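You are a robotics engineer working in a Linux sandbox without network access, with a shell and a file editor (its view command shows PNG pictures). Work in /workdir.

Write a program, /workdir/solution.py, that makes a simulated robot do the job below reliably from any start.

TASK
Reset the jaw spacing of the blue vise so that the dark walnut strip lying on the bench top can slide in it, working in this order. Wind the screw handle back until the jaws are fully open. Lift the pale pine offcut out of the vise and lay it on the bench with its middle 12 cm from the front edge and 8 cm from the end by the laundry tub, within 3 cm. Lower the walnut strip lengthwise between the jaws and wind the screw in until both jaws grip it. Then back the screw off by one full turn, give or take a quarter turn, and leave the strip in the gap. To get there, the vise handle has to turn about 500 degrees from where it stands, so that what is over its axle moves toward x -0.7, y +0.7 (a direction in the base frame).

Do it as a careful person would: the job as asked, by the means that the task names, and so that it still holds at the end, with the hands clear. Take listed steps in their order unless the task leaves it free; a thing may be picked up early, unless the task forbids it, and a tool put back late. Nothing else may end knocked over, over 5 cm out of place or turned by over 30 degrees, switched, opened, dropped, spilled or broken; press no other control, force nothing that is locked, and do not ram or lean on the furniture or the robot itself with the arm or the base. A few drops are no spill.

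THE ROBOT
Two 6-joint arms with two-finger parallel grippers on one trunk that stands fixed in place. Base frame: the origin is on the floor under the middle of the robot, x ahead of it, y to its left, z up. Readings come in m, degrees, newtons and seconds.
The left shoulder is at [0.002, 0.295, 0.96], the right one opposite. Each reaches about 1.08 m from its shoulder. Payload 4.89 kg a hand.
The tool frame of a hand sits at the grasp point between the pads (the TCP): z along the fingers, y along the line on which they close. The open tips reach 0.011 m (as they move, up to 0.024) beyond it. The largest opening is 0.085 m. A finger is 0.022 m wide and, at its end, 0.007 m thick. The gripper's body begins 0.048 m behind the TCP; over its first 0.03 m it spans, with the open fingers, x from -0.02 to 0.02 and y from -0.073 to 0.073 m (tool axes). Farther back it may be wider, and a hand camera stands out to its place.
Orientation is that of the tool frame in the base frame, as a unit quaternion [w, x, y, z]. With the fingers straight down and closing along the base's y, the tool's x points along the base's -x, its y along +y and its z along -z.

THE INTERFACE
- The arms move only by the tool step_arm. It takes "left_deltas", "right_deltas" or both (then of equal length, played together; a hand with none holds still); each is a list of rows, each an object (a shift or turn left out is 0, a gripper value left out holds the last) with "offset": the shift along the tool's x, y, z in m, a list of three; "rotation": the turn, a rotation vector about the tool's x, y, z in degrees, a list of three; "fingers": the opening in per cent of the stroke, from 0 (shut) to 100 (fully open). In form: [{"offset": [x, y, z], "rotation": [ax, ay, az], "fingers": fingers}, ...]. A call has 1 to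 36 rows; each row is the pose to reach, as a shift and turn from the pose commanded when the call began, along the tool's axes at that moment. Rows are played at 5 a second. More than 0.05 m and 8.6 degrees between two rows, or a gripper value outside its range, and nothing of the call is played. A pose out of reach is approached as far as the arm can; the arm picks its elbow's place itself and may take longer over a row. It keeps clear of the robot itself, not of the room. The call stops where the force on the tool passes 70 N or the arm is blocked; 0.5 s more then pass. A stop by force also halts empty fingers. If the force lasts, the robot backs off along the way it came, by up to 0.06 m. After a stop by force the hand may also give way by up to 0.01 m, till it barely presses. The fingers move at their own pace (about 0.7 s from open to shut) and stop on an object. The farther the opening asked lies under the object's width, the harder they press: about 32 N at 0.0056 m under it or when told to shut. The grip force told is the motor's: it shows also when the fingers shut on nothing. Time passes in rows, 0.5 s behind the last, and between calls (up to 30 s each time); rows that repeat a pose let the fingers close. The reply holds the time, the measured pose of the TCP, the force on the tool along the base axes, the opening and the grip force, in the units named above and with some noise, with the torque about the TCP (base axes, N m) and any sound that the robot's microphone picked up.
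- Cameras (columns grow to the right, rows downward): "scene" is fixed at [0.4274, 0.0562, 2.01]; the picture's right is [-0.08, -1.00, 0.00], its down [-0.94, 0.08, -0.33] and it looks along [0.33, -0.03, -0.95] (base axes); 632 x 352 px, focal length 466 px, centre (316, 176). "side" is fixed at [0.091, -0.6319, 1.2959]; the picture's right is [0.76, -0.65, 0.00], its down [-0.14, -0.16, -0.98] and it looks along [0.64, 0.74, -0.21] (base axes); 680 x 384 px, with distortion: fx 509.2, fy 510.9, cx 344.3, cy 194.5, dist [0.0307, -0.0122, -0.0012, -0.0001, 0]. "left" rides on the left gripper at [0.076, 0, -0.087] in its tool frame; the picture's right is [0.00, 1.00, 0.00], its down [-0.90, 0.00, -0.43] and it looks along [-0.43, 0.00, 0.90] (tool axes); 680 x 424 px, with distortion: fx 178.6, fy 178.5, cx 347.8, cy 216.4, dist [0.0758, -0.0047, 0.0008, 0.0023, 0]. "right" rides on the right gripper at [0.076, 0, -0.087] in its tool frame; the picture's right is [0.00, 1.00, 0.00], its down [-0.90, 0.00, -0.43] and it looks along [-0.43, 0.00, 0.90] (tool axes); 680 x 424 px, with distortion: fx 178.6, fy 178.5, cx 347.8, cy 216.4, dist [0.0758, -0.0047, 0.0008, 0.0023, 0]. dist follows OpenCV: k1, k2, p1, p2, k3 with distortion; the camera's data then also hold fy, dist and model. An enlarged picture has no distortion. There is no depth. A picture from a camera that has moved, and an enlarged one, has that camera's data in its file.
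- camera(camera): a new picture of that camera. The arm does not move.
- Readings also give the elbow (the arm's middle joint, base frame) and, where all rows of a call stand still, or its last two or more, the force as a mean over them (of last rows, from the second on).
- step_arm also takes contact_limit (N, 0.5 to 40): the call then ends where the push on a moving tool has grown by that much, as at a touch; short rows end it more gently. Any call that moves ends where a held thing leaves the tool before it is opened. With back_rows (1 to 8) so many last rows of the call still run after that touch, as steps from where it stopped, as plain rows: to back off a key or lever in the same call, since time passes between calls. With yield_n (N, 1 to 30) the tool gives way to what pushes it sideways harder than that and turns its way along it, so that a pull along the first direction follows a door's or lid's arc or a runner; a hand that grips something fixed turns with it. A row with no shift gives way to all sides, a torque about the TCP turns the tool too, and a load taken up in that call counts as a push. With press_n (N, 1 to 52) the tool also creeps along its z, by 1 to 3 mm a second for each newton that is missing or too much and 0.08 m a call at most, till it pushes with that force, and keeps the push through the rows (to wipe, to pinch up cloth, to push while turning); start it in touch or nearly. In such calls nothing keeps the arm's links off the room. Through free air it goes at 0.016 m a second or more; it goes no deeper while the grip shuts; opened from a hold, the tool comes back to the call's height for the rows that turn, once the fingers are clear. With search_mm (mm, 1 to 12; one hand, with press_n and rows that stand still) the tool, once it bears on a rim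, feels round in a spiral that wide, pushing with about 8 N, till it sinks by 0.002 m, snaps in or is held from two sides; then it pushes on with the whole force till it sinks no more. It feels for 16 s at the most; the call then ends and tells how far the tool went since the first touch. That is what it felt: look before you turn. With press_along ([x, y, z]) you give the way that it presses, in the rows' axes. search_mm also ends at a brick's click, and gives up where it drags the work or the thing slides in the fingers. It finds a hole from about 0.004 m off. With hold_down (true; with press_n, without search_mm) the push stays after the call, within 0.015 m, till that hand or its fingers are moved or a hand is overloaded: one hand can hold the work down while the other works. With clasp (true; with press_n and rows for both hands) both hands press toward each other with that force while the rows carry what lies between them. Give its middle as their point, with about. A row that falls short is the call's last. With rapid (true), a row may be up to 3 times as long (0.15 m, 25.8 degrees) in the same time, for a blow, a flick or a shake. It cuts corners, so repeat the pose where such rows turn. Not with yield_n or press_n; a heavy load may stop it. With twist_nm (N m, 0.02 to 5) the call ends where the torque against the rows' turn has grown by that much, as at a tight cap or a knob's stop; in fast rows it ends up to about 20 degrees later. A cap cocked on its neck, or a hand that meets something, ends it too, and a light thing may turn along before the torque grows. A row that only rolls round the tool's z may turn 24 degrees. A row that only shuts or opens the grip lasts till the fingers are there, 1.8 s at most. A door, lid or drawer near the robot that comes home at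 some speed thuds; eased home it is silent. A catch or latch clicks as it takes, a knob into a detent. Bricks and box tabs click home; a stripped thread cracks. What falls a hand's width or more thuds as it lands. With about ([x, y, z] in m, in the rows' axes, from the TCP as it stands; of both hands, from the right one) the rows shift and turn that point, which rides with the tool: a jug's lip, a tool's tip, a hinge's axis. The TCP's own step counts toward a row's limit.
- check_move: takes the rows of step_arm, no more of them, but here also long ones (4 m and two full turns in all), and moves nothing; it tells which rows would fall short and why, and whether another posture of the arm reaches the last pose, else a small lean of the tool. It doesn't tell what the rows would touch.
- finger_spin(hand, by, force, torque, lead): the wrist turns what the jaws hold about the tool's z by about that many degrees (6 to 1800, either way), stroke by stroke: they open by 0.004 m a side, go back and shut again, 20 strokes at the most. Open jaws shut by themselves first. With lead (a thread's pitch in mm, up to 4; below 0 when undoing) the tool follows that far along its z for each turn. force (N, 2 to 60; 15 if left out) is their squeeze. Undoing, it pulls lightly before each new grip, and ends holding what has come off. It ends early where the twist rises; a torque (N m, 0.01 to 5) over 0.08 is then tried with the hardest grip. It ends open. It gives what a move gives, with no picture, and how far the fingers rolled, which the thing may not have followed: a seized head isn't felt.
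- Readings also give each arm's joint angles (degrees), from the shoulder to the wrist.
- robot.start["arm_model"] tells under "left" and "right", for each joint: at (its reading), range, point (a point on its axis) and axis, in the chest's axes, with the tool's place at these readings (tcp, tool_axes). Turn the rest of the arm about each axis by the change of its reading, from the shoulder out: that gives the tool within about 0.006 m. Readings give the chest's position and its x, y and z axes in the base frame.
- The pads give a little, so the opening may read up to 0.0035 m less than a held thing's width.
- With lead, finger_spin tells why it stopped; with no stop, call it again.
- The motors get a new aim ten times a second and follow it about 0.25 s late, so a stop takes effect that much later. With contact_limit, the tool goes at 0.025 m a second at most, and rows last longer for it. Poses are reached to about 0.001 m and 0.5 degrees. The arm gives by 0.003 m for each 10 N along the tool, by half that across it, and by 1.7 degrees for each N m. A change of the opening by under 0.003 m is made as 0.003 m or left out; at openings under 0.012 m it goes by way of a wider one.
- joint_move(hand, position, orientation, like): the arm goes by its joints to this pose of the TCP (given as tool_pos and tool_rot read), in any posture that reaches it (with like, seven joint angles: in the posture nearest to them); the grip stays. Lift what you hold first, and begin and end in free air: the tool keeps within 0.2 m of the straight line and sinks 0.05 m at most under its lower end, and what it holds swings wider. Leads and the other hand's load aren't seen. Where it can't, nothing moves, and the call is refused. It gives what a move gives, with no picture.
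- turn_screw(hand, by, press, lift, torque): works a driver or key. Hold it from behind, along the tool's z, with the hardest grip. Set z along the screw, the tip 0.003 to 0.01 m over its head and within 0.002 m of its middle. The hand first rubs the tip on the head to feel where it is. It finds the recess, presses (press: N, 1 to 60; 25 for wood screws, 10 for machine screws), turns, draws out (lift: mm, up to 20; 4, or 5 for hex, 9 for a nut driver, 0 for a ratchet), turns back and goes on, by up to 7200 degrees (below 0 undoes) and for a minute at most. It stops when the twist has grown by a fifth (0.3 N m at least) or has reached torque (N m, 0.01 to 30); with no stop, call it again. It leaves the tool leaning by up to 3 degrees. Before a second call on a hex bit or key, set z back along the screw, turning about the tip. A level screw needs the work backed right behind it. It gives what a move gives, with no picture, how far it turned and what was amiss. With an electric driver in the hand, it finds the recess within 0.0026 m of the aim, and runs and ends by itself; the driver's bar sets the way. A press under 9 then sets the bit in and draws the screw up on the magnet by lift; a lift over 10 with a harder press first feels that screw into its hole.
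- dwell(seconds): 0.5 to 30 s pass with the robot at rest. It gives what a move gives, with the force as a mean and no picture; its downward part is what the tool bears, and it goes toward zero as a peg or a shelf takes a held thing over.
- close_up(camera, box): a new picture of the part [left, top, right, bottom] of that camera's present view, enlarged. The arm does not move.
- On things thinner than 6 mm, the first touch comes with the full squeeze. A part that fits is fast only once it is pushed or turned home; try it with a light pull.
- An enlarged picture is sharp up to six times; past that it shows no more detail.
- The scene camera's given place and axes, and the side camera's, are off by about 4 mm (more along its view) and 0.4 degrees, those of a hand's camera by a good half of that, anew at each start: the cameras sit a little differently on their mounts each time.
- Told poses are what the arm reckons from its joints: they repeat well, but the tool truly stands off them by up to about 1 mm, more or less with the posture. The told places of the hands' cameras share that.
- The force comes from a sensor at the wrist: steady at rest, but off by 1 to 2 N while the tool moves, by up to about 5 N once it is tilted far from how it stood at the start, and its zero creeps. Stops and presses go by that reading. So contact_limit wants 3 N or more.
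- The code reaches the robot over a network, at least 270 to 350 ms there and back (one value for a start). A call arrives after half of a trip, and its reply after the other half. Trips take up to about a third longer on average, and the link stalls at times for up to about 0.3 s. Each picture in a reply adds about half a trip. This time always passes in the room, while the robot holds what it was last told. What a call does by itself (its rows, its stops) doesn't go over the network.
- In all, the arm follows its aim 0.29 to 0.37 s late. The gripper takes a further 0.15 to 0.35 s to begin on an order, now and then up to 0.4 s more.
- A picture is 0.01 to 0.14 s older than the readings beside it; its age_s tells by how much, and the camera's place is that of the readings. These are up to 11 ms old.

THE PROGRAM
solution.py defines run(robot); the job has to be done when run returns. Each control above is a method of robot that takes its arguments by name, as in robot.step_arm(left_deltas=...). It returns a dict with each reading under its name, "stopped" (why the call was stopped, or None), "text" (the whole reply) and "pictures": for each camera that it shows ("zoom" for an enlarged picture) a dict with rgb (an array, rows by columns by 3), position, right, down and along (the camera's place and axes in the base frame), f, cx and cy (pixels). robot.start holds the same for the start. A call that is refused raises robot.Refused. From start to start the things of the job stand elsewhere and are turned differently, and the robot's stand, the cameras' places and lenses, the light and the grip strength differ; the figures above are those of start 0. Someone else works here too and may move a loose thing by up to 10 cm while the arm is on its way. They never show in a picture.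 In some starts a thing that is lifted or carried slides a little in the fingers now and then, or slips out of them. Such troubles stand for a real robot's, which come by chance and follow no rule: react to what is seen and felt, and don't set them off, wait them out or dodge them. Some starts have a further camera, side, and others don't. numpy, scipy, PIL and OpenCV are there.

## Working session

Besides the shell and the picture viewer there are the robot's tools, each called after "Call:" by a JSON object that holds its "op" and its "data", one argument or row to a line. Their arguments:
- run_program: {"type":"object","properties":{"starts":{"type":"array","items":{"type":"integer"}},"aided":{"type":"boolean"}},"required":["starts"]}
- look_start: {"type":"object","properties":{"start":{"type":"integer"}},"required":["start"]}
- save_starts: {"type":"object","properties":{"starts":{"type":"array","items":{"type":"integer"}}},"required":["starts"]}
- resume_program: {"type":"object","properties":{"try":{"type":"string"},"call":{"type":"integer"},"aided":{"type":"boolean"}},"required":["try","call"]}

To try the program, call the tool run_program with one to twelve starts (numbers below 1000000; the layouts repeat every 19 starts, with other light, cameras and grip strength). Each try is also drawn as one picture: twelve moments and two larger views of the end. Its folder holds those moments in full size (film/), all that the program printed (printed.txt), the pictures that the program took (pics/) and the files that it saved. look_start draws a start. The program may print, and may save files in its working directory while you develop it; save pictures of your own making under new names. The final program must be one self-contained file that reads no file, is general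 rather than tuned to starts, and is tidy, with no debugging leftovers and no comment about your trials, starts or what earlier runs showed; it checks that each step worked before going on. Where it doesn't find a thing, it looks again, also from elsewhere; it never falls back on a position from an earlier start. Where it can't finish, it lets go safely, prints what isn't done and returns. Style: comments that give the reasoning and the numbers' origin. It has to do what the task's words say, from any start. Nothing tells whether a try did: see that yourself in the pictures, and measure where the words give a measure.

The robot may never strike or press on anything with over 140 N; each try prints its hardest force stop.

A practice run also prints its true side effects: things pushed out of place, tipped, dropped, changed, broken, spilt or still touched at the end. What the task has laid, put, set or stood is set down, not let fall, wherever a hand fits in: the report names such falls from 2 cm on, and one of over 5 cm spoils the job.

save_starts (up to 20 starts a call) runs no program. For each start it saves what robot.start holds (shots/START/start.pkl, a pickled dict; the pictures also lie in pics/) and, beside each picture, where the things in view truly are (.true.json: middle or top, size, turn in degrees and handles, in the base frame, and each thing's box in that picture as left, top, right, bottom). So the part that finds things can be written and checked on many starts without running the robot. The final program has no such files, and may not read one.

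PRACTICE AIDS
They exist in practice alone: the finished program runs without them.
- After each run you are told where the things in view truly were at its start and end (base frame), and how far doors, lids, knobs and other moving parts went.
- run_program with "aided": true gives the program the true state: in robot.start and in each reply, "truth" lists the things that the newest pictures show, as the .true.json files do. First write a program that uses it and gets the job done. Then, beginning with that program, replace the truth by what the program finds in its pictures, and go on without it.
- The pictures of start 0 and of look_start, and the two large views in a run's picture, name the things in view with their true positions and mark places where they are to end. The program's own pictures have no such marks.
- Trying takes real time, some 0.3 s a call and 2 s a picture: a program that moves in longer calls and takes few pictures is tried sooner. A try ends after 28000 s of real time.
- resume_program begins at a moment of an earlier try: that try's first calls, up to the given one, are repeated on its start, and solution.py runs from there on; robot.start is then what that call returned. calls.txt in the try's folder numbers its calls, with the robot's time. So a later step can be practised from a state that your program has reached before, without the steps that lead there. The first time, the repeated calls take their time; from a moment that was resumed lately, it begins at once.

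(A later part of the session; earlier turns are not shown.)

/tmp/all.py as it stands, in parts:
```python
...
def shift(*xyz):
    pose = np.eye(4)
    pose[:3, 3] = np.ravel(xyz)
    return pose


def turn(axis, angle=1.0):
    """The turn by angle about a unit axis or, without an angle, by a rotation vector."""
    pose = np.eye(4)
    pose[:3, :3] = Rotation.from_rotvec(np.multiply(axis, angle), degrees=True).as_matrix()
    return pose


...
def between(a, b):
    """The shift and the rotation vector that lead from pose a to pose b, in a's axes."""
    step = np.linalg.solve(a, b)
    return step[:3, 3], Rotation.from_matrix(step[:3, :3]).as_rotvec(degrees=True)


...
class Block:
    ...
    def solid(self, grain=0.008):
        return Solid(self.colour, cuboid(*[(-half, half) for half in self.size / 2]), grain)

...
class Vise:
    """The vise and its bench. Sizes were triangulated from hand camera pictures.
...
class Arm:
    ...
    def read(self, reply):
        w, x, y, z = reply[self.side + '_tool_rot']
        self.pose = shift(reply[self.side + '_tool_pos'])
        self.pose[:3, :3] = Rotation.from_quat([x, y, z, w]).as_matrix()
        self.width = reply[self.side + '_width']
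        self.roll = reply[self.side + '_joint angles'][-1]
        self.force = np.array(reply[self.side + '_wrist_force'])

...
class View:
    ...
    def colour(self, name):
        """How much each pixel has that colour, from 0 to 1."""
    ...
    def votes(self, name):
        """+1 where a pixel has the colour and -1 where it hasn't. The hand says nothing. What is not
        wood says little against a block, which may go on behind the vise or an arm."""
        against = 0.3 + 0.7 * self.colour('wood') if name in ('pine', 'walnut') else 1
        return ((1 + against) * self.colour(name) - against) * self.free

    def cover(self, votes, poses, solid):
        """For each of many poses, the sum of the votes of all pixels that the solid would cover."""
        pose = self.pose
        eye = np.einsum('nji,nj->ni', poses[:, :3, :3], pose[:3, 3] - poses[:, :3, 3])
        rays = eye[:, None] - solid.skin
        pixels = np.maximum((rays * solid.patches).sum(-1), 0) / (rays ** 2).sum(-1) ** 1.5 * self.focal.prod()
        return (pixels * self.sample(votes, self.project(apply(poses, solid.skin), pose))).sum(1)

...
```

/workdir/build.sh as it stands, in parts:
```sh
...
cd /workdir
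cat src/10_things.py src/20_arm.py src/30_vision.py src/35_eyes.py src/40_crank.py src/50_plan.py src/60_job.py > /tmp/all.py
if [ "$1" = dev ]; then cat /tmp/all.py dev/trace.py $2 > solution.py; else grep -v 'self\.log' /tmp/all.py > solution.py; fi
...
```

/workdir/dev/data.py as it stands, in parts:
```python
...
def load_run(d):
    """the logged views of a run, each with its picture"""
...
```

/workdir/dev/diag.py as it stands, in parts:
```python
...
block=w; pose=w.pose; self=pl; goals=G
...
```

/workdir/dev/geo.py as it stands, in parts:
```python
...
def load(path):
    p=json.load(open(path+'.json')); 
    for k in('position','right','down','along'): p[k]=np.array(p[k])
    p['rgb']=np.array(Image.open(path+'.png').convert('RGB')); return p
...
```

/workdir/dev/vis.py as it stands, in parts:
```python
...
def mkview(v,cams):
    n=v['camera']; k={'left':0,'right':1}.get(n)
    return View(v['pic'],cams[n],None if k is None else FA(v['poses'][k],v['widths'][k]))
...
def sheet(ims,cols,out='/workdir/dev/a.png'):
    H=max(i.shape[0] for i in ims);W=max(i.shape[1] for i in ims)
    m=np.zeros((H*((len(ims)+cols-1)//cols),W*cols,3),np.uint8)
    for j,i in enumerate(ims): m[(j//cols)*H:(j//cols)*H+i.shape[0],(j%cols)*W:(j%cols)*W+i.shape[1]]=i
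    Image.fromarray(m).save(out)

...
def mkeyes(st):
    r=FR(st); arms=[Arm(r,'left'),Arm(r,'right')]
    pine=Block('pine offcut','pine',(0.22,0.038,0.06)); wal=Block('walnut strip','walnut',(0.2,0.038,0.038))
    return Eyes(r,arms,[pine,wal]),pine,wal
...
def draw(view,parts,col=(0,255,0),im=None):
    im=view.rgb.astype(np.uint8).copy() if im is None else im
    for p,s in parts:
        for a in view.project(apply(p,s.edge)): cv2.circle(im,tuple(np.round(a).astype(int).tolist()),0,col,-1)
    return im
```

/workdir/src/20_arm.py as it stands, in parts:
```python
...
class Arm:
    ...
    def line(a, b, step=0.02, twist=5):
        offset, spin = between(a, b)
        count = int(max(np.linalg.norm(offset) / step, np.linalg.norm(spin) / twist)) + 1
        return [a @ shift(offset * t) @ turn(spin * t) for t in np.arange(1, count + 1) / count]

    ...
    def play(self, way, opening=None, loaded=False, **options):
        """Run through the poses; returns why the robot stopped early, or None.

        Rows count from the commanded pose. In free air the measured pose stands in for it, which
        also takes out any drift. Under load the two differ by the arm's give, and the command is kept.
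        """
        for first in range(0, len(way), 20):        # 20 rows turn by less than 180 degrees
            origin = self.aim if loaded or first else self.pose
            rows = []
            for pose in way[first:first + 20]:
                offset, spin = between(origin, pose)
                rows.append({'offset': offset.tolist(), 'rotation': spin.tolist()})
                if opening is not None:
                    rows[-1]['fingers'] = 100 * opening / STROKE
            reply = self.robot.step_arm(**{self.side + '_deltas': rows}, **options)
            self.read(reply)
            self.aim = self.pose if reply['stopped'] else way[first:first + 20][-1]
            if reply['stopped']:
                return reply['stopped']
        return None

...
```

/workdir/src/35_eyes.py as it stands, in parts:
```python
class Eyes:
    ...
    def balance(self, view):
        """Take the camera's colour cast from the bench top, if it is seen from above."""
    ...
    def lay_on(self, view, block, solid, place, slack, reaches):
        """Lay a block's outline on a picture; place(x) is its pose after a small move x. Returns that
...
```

Call:
{"op": "run_program", "data": {
  "starts": [0,3,14],
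  "aided": true
}}

```text
start 0: the program ran to its end; ended at 431 s after 168 calls; force stops 0; side effects: none; picture: runs/019_start0/film.png
truly, at the start (base frame, m): vise handle middle [0.813, -0.161, 0.96], turned to 499.8 degrees (shut 0.0, open 2820.0); pine offcut middle [0.887, -0.103, 1.03], turned 135.0 degrees; walnut offcut middle [1.059, 0.195, 0.919], turned -121.0 degrees
truly, at the end (base frame, m): vise handle middle [0.817, -0.171, 0.985], turned to 264.9 degrees (shut 0.0, open 2820.0); pine offcut middle [0.83, 0.08, 0.93], turned 75.0 degrees; walnut offcut middle [0.876, -0.1, 1.019], turned 135.0 degrees; vise jaws top [0.884, -0.106, 1.0], turned -45.0 degrees
truly, parts that move: vise handle turns from 0 (shut) to 2820 (open) degrees: 499.8 at the start, -0 to 624.6 on the way, 264.9 at the end; vise jaw slides from 0 (shut) to 47 (open) mm: 8.3 at the start, -0 to 10.4 on the way, 4.4 at the end; second caliper slider slides from 0 (shut) to 130 (open) mm: -0 at the start, -0 to -0 on the way, -0 at the end; air filter fan turns from 0 (shut) to 360 (open) degrees: -0 at the start, -0 to -0 on the way, -0 at the end; third adjustable wrench jaw slides from 0 (shut) to 27 (open) mm: 0 at the start, 0 to 0 on the way, 0 at the end; air filter speed dial turns from 0 (shut) to 120 (open) degrees: -0 at the start, -0 to -0 on the way, -0 at the end
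11 -0.051 h-93.4 p-0.0) ERR [ -1.6   0.7  -0.9] [ -0.0  -0.0  -0.4] tilt 0 [[0, -0.051, 0.95]] 0.6s
   [18] find walnut (-0.127 0.312 -0.051 h-93.5 p0.0) ERR [ -2.7   0.4  -0.9] [ -0.0   0.0  -0.4] tilt 0 [[0, -0.051, 0.96]] 0.6s
   [19] find walnut (-0.127 0.313 -0.051 h-93.3 p0.0) ERR [ -2.8   0.4  -0.9] [ -0.0   0.0  -0.3] tilt 0 [[0, -0.051, 0.95]] 0.6s
 pick walnut True width 0.0380 grip [ 81.3  -0.2  10.0] [175.7  -0.1 -38.9]
   [20] held walnut ('[ -1.7  -0.0  -0.3] [ -0.0   0.1  -0.0]', '(-0.179 0.284 0.123 h-93.5 p0.2) ERR [ -4.4  -0.3  -0.7] [ -0.2   0.2  -0.5] tilt 0') [["held", 0.76]]
   [21] held walnut ('[  0.2  -0.0  -3.3] [ -0.0  -2.5   0.0]', '(-0.008 -0.025 0.121 h179.9 p-2.2) ERR [ -1.0  -0.8  -1.1] [ -0.2  -2.2  -0.1] tilt 2') [["held", 0.79]]
 carry (-0.008 -0.025 0.049 h180.0 p-0.0) 1.9s
   stop left stopped in row 17 (left hand): the force on the tool changed by as much as was asked; the commanded pose now lies on the row's line, as far along as the tool got
   [22] held walnut ('[  0.8  -0.0  -0.2] [ -0.0  -1.0   0.0]', '(-0.009 -0.024 0.052 h-179.7 p-0.7) ERR [ -0.4  -0.7   0.5] [ -0.1  -0.7   0.4] tilt 0') [["held", 0.77]]
 lower True [ -0.1  -0.6   2.7] [ -0.0   0.0   0.3]
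 put True
   [23] find pine (-0.170 0.070 -0.040 h-60.6 p-0.0) ERR [ -0.9   0.1  -0.9] [ -0.0  -0.0  -0.5] tilt 0 [[0, -0.04, 0.84]] 0.7s
   [23] find walnut (-0.010 -0.024 0.049 h-179.7 p-0.0) ERR [  0.2  -1.3  -0.9] [  0.0  -0.0   0.3] tilt 0 [[0, 0.049, 0.85]] 0.6s
== clamp
 take True width 0.0168 force [-0.1 -1.3  1.8]
   stop right stopped in row 4 (right hand): the force on the tool changed by as much as was asked; the commanded pose now lies on the row's line, as far along as the tool got
   blocked? True -264.8
 wind blocked uvz 0.7002 0.5742 0.9691 h 0.01 gap 38.7 ang -264.8
== back_off
 take True width 0.0168 force [-0.5 -0.3  2. ]
 wind there uvz 0.7002 0.5742 0.9691 h 0.01 gap 44.7 ang 95.2
 knob True 92.2
== review
== lay_pine
   [27] find pine (-0.170 0.070 -0.040 h-60.5 p-0.0) ERR [ -1.1  -0.0  -0.9] [ -0.0  -0.0  -0.5] tilt 0 [[0, -0.04, 0.83]] 0.7s
   [27] find walnut (-0.010 -0.027 0.049 h178.5 p-0.0) ERR [  0.2   1.6  -0.9] [  0.0  -0.0  -1.5] tilt 0 [[0, 0.049, 0.74]] 0.6s
   [28] find pine (-0.171 0.070 -0.040 h-60.5 p-0.0) ERR [ -1.1  -0.2  -0.9] [ -0.0  -0.0  -0.5] tilt 0 [[0, -0.04, 0.75]] 0.7s
   [28] find walnut (-0.010 -0.025 0.049 h-180.0 p-0.0) ERR [  0.5  -0.1  -0.9] [  0.0  -0.0   0.0] tilt 0 [[0, 0.049, 0.75]] 0.6s
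== stand_down

start 3: the program ran to its end; ended at 430 s after 163 calls; force stops 0; side effects: none; picture: runs/019_start3/film.png
truly, at the start (base frame, m): vise handle middle [0.813, -0.161, 0.96], turned to 499.8 degrees (shut 0.0, open 2820.0); pine offcut middle [0.887, -0.103, 1.03], turned 135.0 degrees; machine bench front top [1.86, -0.969, 0.9], turned 135.0 degrees; walnut offcut middle [1.054, 0.197, 0.919], turned -26.0 degrees
truly, at the end (base frame, m): vise handle middle [0.817, -0.171, 0.985], turned to 265.1 degrees (shut 0.0, open 2820.0); pine offcut middle [0.829, 0.081, 0.93], turned 75.0 degrees; machine bench front top [1.86, -0.969, 0.9], turned 135.0 degrees; walnut offcut middle [0.882, -0.107, 1.019], turned -45.0 degrees; vise jaws top [0.884, -0.106, 1.0], turned -45.0 degrees
truly, parts that move: vise handle turns from 0 (shut) to 2820 (open) degrees: 499.8 at the start, -0 to 624.5 on the way, 265.1 at the end; vise jaw slides from 0 (shut) to 47 (open) mm: 8.3 at the start, -0 to 10.4 on the way, 4.4 at the end; second caliper slider slides from 0 (shut) to 130 (open) mm: -0 at the start, -0 to -0 on the way, -0 at the end; air filter fan turns from 0 (shut) to 360 (open) degrees: -0 at the start, -0 to -0 on the way, -0 at the end; third adjustable wrench jaw slides from 0 (shut) to 27 (open) mm: 0 at the start, 0 to 0 on the way, 0 at the end
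 0.9]] 0.6s
   [19] find walnut (-0.093 0.310 -0.051 h18.6 p-0.0) ERR [ -0.9  -0.8  -1.4] [  0.0  -0.0  -0.2] tilt 0 [[0, -0.051, 0.89]] 0.6s
 pick walnut True width 0.0381 grip [-86.6   0.1  10.0] [178.3   0.9  23.5]
   [20] held walnut ('[  2.7   0.0  -4.1] [ -0.0   6.0   0.0]', '(-0.129 0.286 0.120 h18.5 p5.9) ERR [  2.4  -0.4  -4.6] [  0.3   5.9  -0.3] tilt 0') [["held", 0.81]]
   [21] held walnut ('[ -1.9  -0.0   4.8] [ -0.0  -5.2  -0.0]', '(-0.002 -0.025 0.128 h-0.0 p-5.1) ERR [  0.8   0.0  -0.4] [  0.0  -5.1   0.2] tilt 6') [["held", 0.96]]
   [22] held walnut ('[ -0.2  -0.0   0.8] [ -0.0  -0.6   0.0]', '(-0.000 -0.024 0.125 h0.1 p-0.5) ERR [  0.8   0.4   0.1] [  0.1  -0.5   0.3] tilt 1') [["held", 0.98]]
 carry (0.000 -0.025 0.049 h-0.0 p-0.0) 2.7s
   stop left stopped in row 17 (left hand): the force on the tool changed by as much as was asked; the commanded pose now lies on the row's line, as far along as the tool got
   [23] held walnut ('[ -0.0   0.0  -0.3] [ -0.0  -0.1   0.0]', '(0.000 -0.025 0.050 h0.1 p-0.2) ERR [  0.6   0.4  -0.6] [  0.1  -0.2   0.3] tilt 1') [["held", 0.85]]
 lower True [  0.1  -0.5   1.4] [  0.1  -0.1   0.1]
 put True
   [24] find pine (-0.172 0.070 -0.040 h-60.3 p-0.0) ERR [ -0.3  -1.2  -1.4] [ -0.0  -0.0  -0.1] tilt 0 [[0, -0.04, 0.87]] 0.7s
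   [24] find walnut (-0.000 -0.030 0.049 h-3.2 p0.0) ERR [  0.1  -5.0  -1.4] [ -0.0   0.0  -3.1] tilt 0 [[0, 0.049, 0.58], [0, 0.099, 0.2], [0, -0.051, 0.49]] 1.7s
== clamp
 take True width 0.0167 force [0.2 0.7 0.2]
   stop right stopped in row 4 (right hand): the force on the tool changed by as much as was asked; the commanded pose now lies on the row's line, as far along as the tool got
   blocked? True -264.5
 wind blocked uvz 0.6998 0.5734 0.9686 h 0.17 gap 38.8 ang -264.5
== back_off
 take True width 0.0165 force [1.1 0.8 1.1]
 wind there uvz 0.6998 0.5734 0.9686 h 0.17 gap 44.8 ang 94.5
 knob True 94.5
== review
== lay_pine
   [28] find pine (-0.172 0.070 -0.040 h-60.3 p-0.0) ERR [ -0.1  -1.4  -1.4] [ -0.0  -0.0  -0.1] tilt 0 [[0, -0.04, 0.88]] 0.7s
   [28] find walnut (-0.001 -0.028 0.049 h-1.5 p0.0) ERR [ -0.2  -2.1  -1.4] [ -0.0   0.0  -1.3] tilt 0 [[0, 0.049, 0.73]] 0.6s
   [29] find pine (-0.172 0.070 -0.040 h-60.3 p-0.0) ERR [ -0.2  -1.4  -1.4] [ -0.0  -0.0  -0.1] tilt 0 [[0, -0.04, 0.87]] 0.7s
   [29] find walnut (-0.001 -0.027 0.049 h-1.3 p0.0) ERR [ -0.4  -1.9  -1.4] [ -0.0   0.0  -1.1] tilt 0 [[0, 0.049, 0.7], [0, 0.099, 0.15], [0, -0.051, 0.51]] 1.6s
== stand_down

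start 14: the program ran to its end; ended at 299 s after 116 calls; force stops 0; side effects: none; picture: runs/019_start14/film.png
truly, at the start (base frame, m): vise handle middle [0.848, -0.196, 0.96], turned to 499.8 degrees (shut 0.0, open 2820.0); pine offcut middle [0.922, -0.139, 1.03], turned 135.0 degrees; walnut offcut middle [1.052, 0.122, 0.919], turned -37.0 degrees
truly, at the end (base frame, m): vise handle middle [0.849, -0.197, 0.959], turned to 490.9 degrees (shut 0.0, open 2820.0); pine offcut middle [0.863, 0.038, 0.93], turned 75.0 degrees; walnut offcut middle [0.916, -0.133, 1.019], turned -45.0 degrees; vise jaws top [0.919, -0.141, 1.0], turned -45.0 degrees
truly, parts that move: vise handle turns from 0 (shut) to 2820 (open) degrees: 499.8 at the start, -0 to 499.8 on the way, 490.9 at the end; vise jaw slides from 0 (shut) to 47 (open) mm: 8.3 at the start, -0 to 8.3 on the way, 8.2 at the end; second caliper slider slides from 0 (shut) to 130 (open) mm: -0 at the start, -0 to -0 on the way, -0 at the end; third adjustable wrench jaw slides from 0 (shut) to 27 (open) mm: 0 at the start, 0 to 0 on the way, 0 at the end; air filter fan turns from 0 (shut) to 360 (open) degrees: -0 at the start, -0 to -0 on the way, -0 at the end
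 as much as was asked; the commanded pose now lies on the row's line, as far along as the tool got
   [13] held pine ('[  1.2  -0.0  -1.7] [ -0.0   2.2   0.0]', '(-0.166 0.063 -0.041 h-60.0 p1.8) ERR [  2.0  -0.1  -1.4] [ -0.0   1.8   0.0] tilt 0') [["held", 0.92]]
 lower True [  0.6  -0.1   0.8] [  0.0  -0.5  -0.0]
 put True
   [14] find pine (-0.167 0.064 -0.040 h-60.0 p-0.0) ERR [  1.0  -0.2  -0.6] [ -0.0  -0.0   0.0] tilt 0 [[0, -0.04, 0.87]] 0.6s
   [14] find walnut (-0.092 0.258 -0.051 h7.8 p-0.0) ERR [  0.2  -0.6  -0.6] [  0.0  -0.0  -0.2] tilt 0 [[0, -0.051, 0.91]] 0.5s
== seat_walnut
   [15] find pine (-0.167 0.064 -0.040 h-60.1 p-0.0) ERR [  1.3  -0.2  -0.6] [  0.0  -0.0  -0.0] tilt 0 [[0, -0.04, 0.86]] 0.6s
   [15] find walnut (-0.092 0.257 -0.051 h7.9 p-0.0) ERR [  0.3  -0.9  -0.6] [  0.0  -0.0  -0.0] tilt 0 [[0, -0.051, 0.91]] 0.5s
   [16] find walnut (-0.091 0.258 -0.051 h7.9 p0.0) ERR [  1.9  -0.9  -0.6] [  0.0   0.0  -0.0] tilt 0 [[0, -0.051, 0.87]] 0.5s
   [17] find walnut (-0.091 0.258 -0.051 h7.9 p0.0) ERR [  1.8  -0.9  -0.6] [  0.0   0.0  -0.1] tilt 0 [[0, -0.051, 0.89]] 0.5s
 pick walnut True width 0.0380 grip [-81.5   0.2  10.0] [  0.5 155.0  -0.2]
   [18] held walnut ('[  2.8  -0.0  -1.1] [  0.0  -0.1   0.0]', '(-0.115 0.243 0.123 h8.4 p-0.1) ERR [  3.4  -0.1  -2.0] [ -0.2  -0.1   0.4] tilt 0') [["held", 0.75]]
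   [19] held walnut ('[  0.0   0.0   0.3] [  0.0   0.5  -0.0]', '(-0.009 -0.024 0.124 h-0.0 p0.6) ERR [  0.5   0.4   0.3] [  0.2   0.6   1.0] tilt 0') [["held", 0.66]]
 carry (-0.008 -0.024 0.049 h-0.0 p-0.0) 1.7s
   stop left stopped in row 17 (left hand): the force on the tool changed by as much as was asked; the commanded pose now lies on the row's line, as far along as the tool got
   [20] held walnut ('[ -0.8   0.0   2.3] [ -0.0  -0.6   0.0]', '(-0.008 -0.024 0.051 h-0.1 p-0.9) ERR [  1.2   0.1  -0.6] [  0.1  -0.9  -0.1] tilt 2') [["held", 0.65]]
 lower True [  0.3  -0.0  -0.2] [  0.1  -0.2  -0.1]
 put True
   [21] find pine (-0.167 0.064 -0.040 h-60.2 p-0.0) ERR [  1.5  -0.2  -0.6] [  0.0  -0.0  -0.2] tilt 0 [[0, -0.04, 0.83]] 0.6s
   [21] find walnut (-0.007 -0.030 0.049 h-3.8 p0.0) ERR [  2.3  -6.0  -0.6] [ -0.0   0.0  -3.8] tilt 0 [[0, 0.049, 0.56], [0, 0.099, 0.25], [0, -0.051, 0.53]] 1.5s
== clamp
 take True width 0.0168 force [0.9 2.  0.1]
Stopped: row 1 steps farther than a row can; nothing moved. Not done: grip the strip with the jaws; back the screw off by one turn; see that all is still in place.
== stand_down
```

```bash
cd /workdir; tail -14 runs/019_start14/calls.txt | cut -c1-420; cat > dev/rl.py <<'E'
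exec(open('/workdir/dev/vis.py').read())
import copy
def restore(run,L,i):
    s=int(run.split('start')[1]); st=pickle.load(open(f'shots/{s%19}/start.pkl','rb'))
    eyes,pine,wal=mkeyes(st); S=pickle.loads(L[i]['state'])
    if S['vise']:
        eyes.vise=Vise(None); eyes.vise.__dict__.update(S['vise'])
    for k,(m,c) in S['cams'].items(): eyes.cameras[k].mount,eyes.cameras[k].cast=m,c
    for b,(p,sz) in zip((pine,wal),S['blocks']): b.pose,b.size=p,sz
    v=mkview(L[i],eyes.cameras)
    if eyes.vise: eyes.balance(v)
    return eyes,pine,wal,v,S['held']
def masks(w,name):
    c=(w.colour(name)*255).astype(np.uint8); return np.dstack([c,c,(255-w.free*255).astype(np.uint8)])
def tpose(x): return shift(x['centre'])@turn(Z,x['yaw'])
E
cat > dev/t12.py <<'E'
exec(open('/workdir/dev/rl.py').read())
ims=[]
for run,i in (('runs/019_start14',21),('runs/019_start3',24),('runs/019_start3',20)):
    L=load_run(run); eyes,pine,wal,v,held=restore(run,L,i)
    ims+=[draw(v,[(tpose(L[i]['T']['walnut offcut']),wal.solid())]),masks(v,'walnut')]
sheet(ims,2)
E
python dev/t12.py
```

```text
102 262.0 s step_arm
103 265.1 s step_arm
104 267.5 s step_arm
105 268.6 s step_arm
106 271.3 s step_arm
107 272.4 s step_arm
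108 275.1 s step_arm
109 278.7 s step_arm
110 282.6 s step_arm
111 284.3 s step_arm
112 289.3 s step_arm
113 290.8 s step_arm
114 297.2 s step_arm
115 298.9 s step_arm
```

View /workdir/dev/a.png

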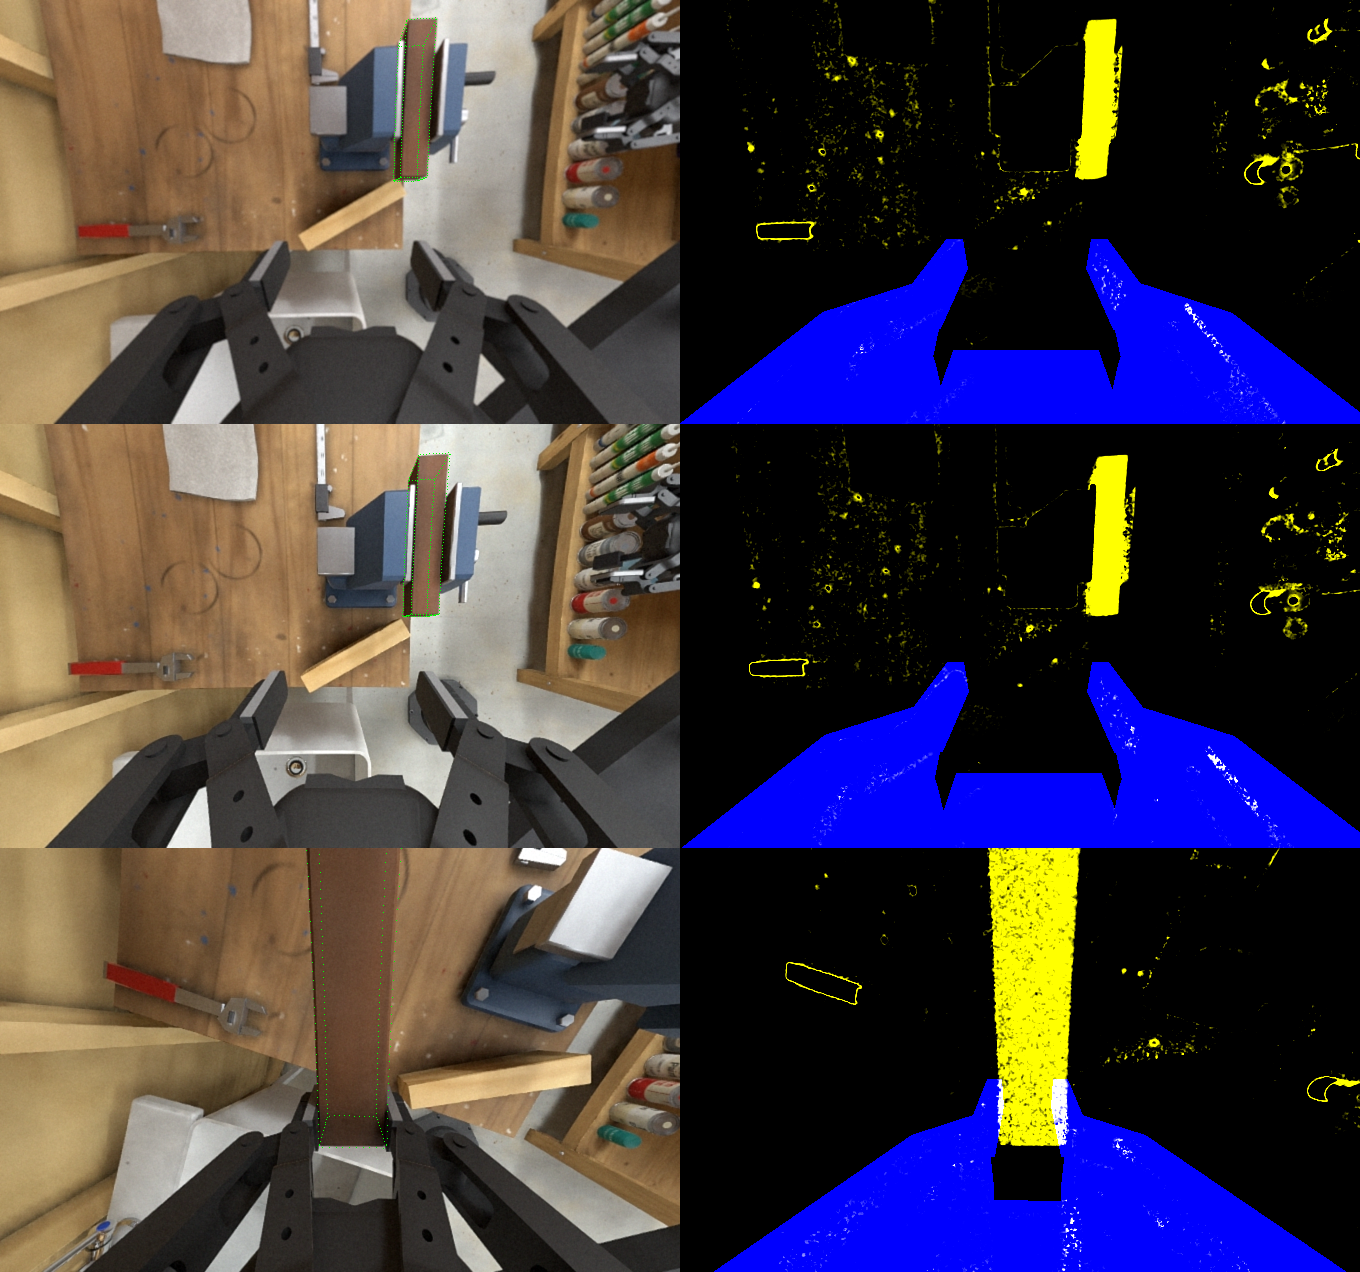

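```bash
cd /workdir; python - <<'E'
s=open('src/20_arm.py').read()
old=s[s.index("        for first in range(0, len(way), 20):"):s.index("            rows = []")]
new='''        stops, way = [self.aim if loaded else self.pose] + list(way), []
        for a, b in zip(stops, stops[1:]):          # split what is too much for one row
            offset, spin = between(a, b)
            only_rolls = np.abs(np.r_[offset, spin[:2]]).max() < 1e-6
            way += self.line(a, b, 0.048, 23 if only_rolls else 8.4)
        for first in range(0, len(way), 20):        # 20 rows turn by less than 180 degrees
            origin = self.aim if first else stops[0]
'''
s=s.replace(old,new)
open('src/20_arm.py','w').write(s)
E
cat > dev/t13.py <<'E'
exec(open('/workdir/dev/rl.py').read())
for run,i in (('runs/019_start3',20),('runs/019_start14',19),('runs/019_start14',20)):
    L=load_run(run); eyes,pine,wal,view,held=restore(run,L,i); block=wal; tool=L[i]['poses'][0]
    solid=block.solid(0.002); print(run,i)
    for (x, z), pitch in itertools.product(((0, 0), (0.014, 0), (-0.014, 0), (0, 0.012)), (0, -9, 9, -20, 20)):
        start = tool @ shift(x, 0, z) @ turn(Y, pitch)
        p,q=eyes.lay_on(view, block, solid, lambda move: start @ move @ held,(0.008, 0.001, 0.006, 0, 5, 0.3), (0.008, 0.004, 0.002))
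        print('  ',x,z,pitch,err(tool@held,p),'%.2f'%q,view.cover(view.votes('walnut'),p[None],solid).round())
E
python dev/t13.py
```

```text
runs/019_start3 20
   0 0 0 [  0.8   0.8  -0.6] [ -0.0   0.3   0.2] 0.86 [12002.]
   0 0 -9 [  1.6   0.4  -2.5] [  0.0   2.9  -0.1] 0.88 [12087.]
   0 0 9 [  0.5   0.8  -0.5] [ -0.1  -0.2   0.2] 0.89 [12060.]
   0 0 -20 [  2.7   0.7  -4.1] [ -0.0   6.0   0.1] 0.81 [12213.]
   0 0 20 [ -0.2   0.8  -0.6] [ -0.1  -0.8   0.1] 0.85 [12164.]
   0.014 0 0 [ 12.2   0.8  -0.7] [ -0.0   0.5   0.2] 0.77 [11518.]
   0.014 0 -9 [ 12.3   0.8  -0.8] [ -0.0   0.8   0.2] 0.73 [11486.]
   0.014 0 9 [  8.4   0.8  -0.5] [ -0.1   0.0   0.2] 0.76 [11834.]
   0.014 0 -20 [ 14.6   0.8  -5.5] [ -0.0   6.6   0.1] 0.68 [11351.]
   0.014 0 20 [ 11.7   0.8  -0.4] [ -0.1  -0.6   0.1] 0.72 [11475.]
   -0.014 0 0 [-13.0   0.7  -0.6] [ -0.0   0.1   0.2] 0.65 [11939.]
   -0.014 0 -9 [-13.1   0.5  -1.5] [  0.0   2.4  -0.1] 0.62 [11957.]
   -0.014 0 9 [-13.0   0.7  -0.6] [ -0.1  -0.5   0.1] 0.65 [11938.]
   -0.014 0 -20 [-13.1   0.4  -7.1] [ -0.0   7.5   0.0] 0.61 [11727.]
   -0.014 0 20 [-13.1   0.8  -0.9] [ -0.1  -1.4   0.1] 0.66 [11980.]
   0 0.012 0 [  7.9   0.8  -0.8] [ -0.0   0.1   0.2] 0.68 [11845.]
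   0 0.012 -9 [  8.1   0.4  -2.6] [  0.0   2.2  -0.1] 0.75 [11987.]
   0 0.012 9 [  7.9   0.8  -0.6] [ -0.0  -0.8   0.1] 0.74 [11754.]
   0 0.012 -20 [  3.4   0.6  -4.6] [ -0.0   5.2   0.1] 0.70 [12238.]
   0 0.012 20 [  5.4   0.8  -0.4] [ -0.0  -2.2   0.0] 0.74 [11863.]
runs/019_start14 19
   0 0 0 [ -0.2   0.5   0.5] [ -0.0   0.5   0.0] 0.66 [3110.]
   0 0 -9 [ -0.1   0.5   0.5] [ -0.0   0.5   0.0] 0.66 [3107.]
   0 0 9 [ -0.1   0.4 -12.0] [  0.0   8.3  -0.0] 0.42 [2707.]
   0 0 -20 [  0.3   1.4  14.2] [ -0.0 -10.4   0.0] 0.33 [2899.]
   0 0 20 [ -2.4   0.3 -28.0] [  0.0  18.2  -0.0] 0.49 [2064.]
   0.014 0 0 [ -0.5   0.4  -1.2] [  0.0   1.6  -0.0] 0.53 [3100.]
   0.014 0 -9 [ -1.1   0.3   0.4] [  0.0   0.2  -0.0] 0.61 [3059.]
   0.014 0 9 [ -0.6   0.3 -12.2] [  0.0   7.9  -0.0] 0.41 [2711.]
   0.014 0 -20 [ -3.0   0.1   2.1] [  0.0 -10.0  -0.0] 0.25 [2668.]
   0.014 0 20 [ -3.2   0.3 -29.1] [  0.0  18.4  -0.0] 0.57 [2070.]
   -0.014 0 0 [ 11.2   0.3  -0.2] [  0.0   0.7  -0.0] 0.30 [2691.]
   -0.014 0 -9 [ 12.1  -0.4   3.4] [ -0.0  -4.5   0.0] 0.40 [2767.]
   -0.014 0 9 [ 10.3  -0.0  -8.0] [  0.0  10.2  -0.0] 0.04 [2085.]
   -0.014 0 -20 [ 12.2   0.5  21.2] [ -0.0 -17.3   0.0] 0.14 [2486.]
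   -0.014 0 20 [  6.2   0.0 -21.7] [ -0.0  19.5   0.0] 0.04 [1730.]
   0 0.012 0 [  0.0   0.4   0.3] [  0.0   0.5  -0.0] 0.66 [3101.]
   0 0.012 -9 [  0.3   0.4  -1.7] [  0.0   1.6  -0.0] 0.58 [3080.]
   0 0.012 9 [  0.6   0.4 -17.3] [  0.0  10.9  -0.0] 0.49 [2468.]
   0 0.012 -20 [  5.3  -0.7   2.3] [ -0.0  -4.4   0.0] 0.50 [2964.]
   0 0.012 20 [ -1.6   0.4 -34.5] [  0.0  21.0  -0.0] 0.55 [1977.]
runs/019_start14 20
   0 0 0 [ -0.8  -0.2   2.3] [  0.0  -0.6  -0.0] 0.65 [3485.]
   0 0 -9 [ -0.8  -0.2   2.3] [  0.0  -0.6  -0.0] 0.64 [3480.]
   0 0 9 [ -0.5  -0.1 -13.8] [ -0.0   9.4   0.0] 0.52 [2966.]
   0 0 -20 [-11.4  -0.5  34.2] [  0.0 -21.6  -0.0] 0.37 [3438.]
   0 0 20 [ -2.0  -0.1 -28.4] [ -0.0  18.1   0.0] 0.66 [2484.]
   0.014 0 0 [ -0.9  -0.1  -0.0] [ -0.0   1.1   0.0] 0.48 [3454.]
   0.014 0 -9 [ -0.8  -0.1   0.0] [ -0.0   1.1   0.0] 0.48 [3456.]
   0.014 0 9 [ -1.6  -0.2 -17.1] [ -0.0   7.6   0.0] 0.15 [2745.]
   0.014 0 -20 [-12.2  -0.3  35.0] [  0.0 -21.7  -0.0] 0.41 [3414.]
   0.014 0 20 [ -4.1  -0.2 -32.9] [ -0.0  17.5   0.0] 0.16 [2220.]
   -0.014 0 0 [ 11.4  -0.0   3.4] [ -0.0   0.9   0.0] 0.28 [2776.]
   -0.014 0 -9 [  9.4  -2.8  21.3] [  0.0 -11.1  -0.1] 0.12 [2761.]
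   -0.014 0 9 [  7.1  -0.2  -5.0] [ -0.0   8.4   0.0] 0.00 [2554.]
   -0.014 0 -20 [ 14.3  -2.3  35.7] [  0.0 -21.3  -0.0] 0.12 [2362.]
   -0.014 0 20 [  0.3  -0.0 -20.7] [  0.0  20.7  -0.0] 0.08 [2063.]
   0 0.012 0 [  0.0  -0.1  -3.4] [ -0.0   2.9   0.0] 0.52 [3343.]
   0 0.012 -9 [ -0.1  -0.1  -0.4] [ -0.0   0.9   0.0] 0.49 [3444.]
   0 0.012 9 [ -0.2  -0.1 -18.3] [ -0.0  11.8   0.0] 0.52 [2817.]
   0 0.012 -20 [  1.8  -1.0  21.5] [ -0.0 -20.4   0.0] 0.25 [3298.]
   0 0.012 20 [ -2.5  -0.1 -34.3] [ -0.0  21.2   0.0] 0.68 [2397.]
```

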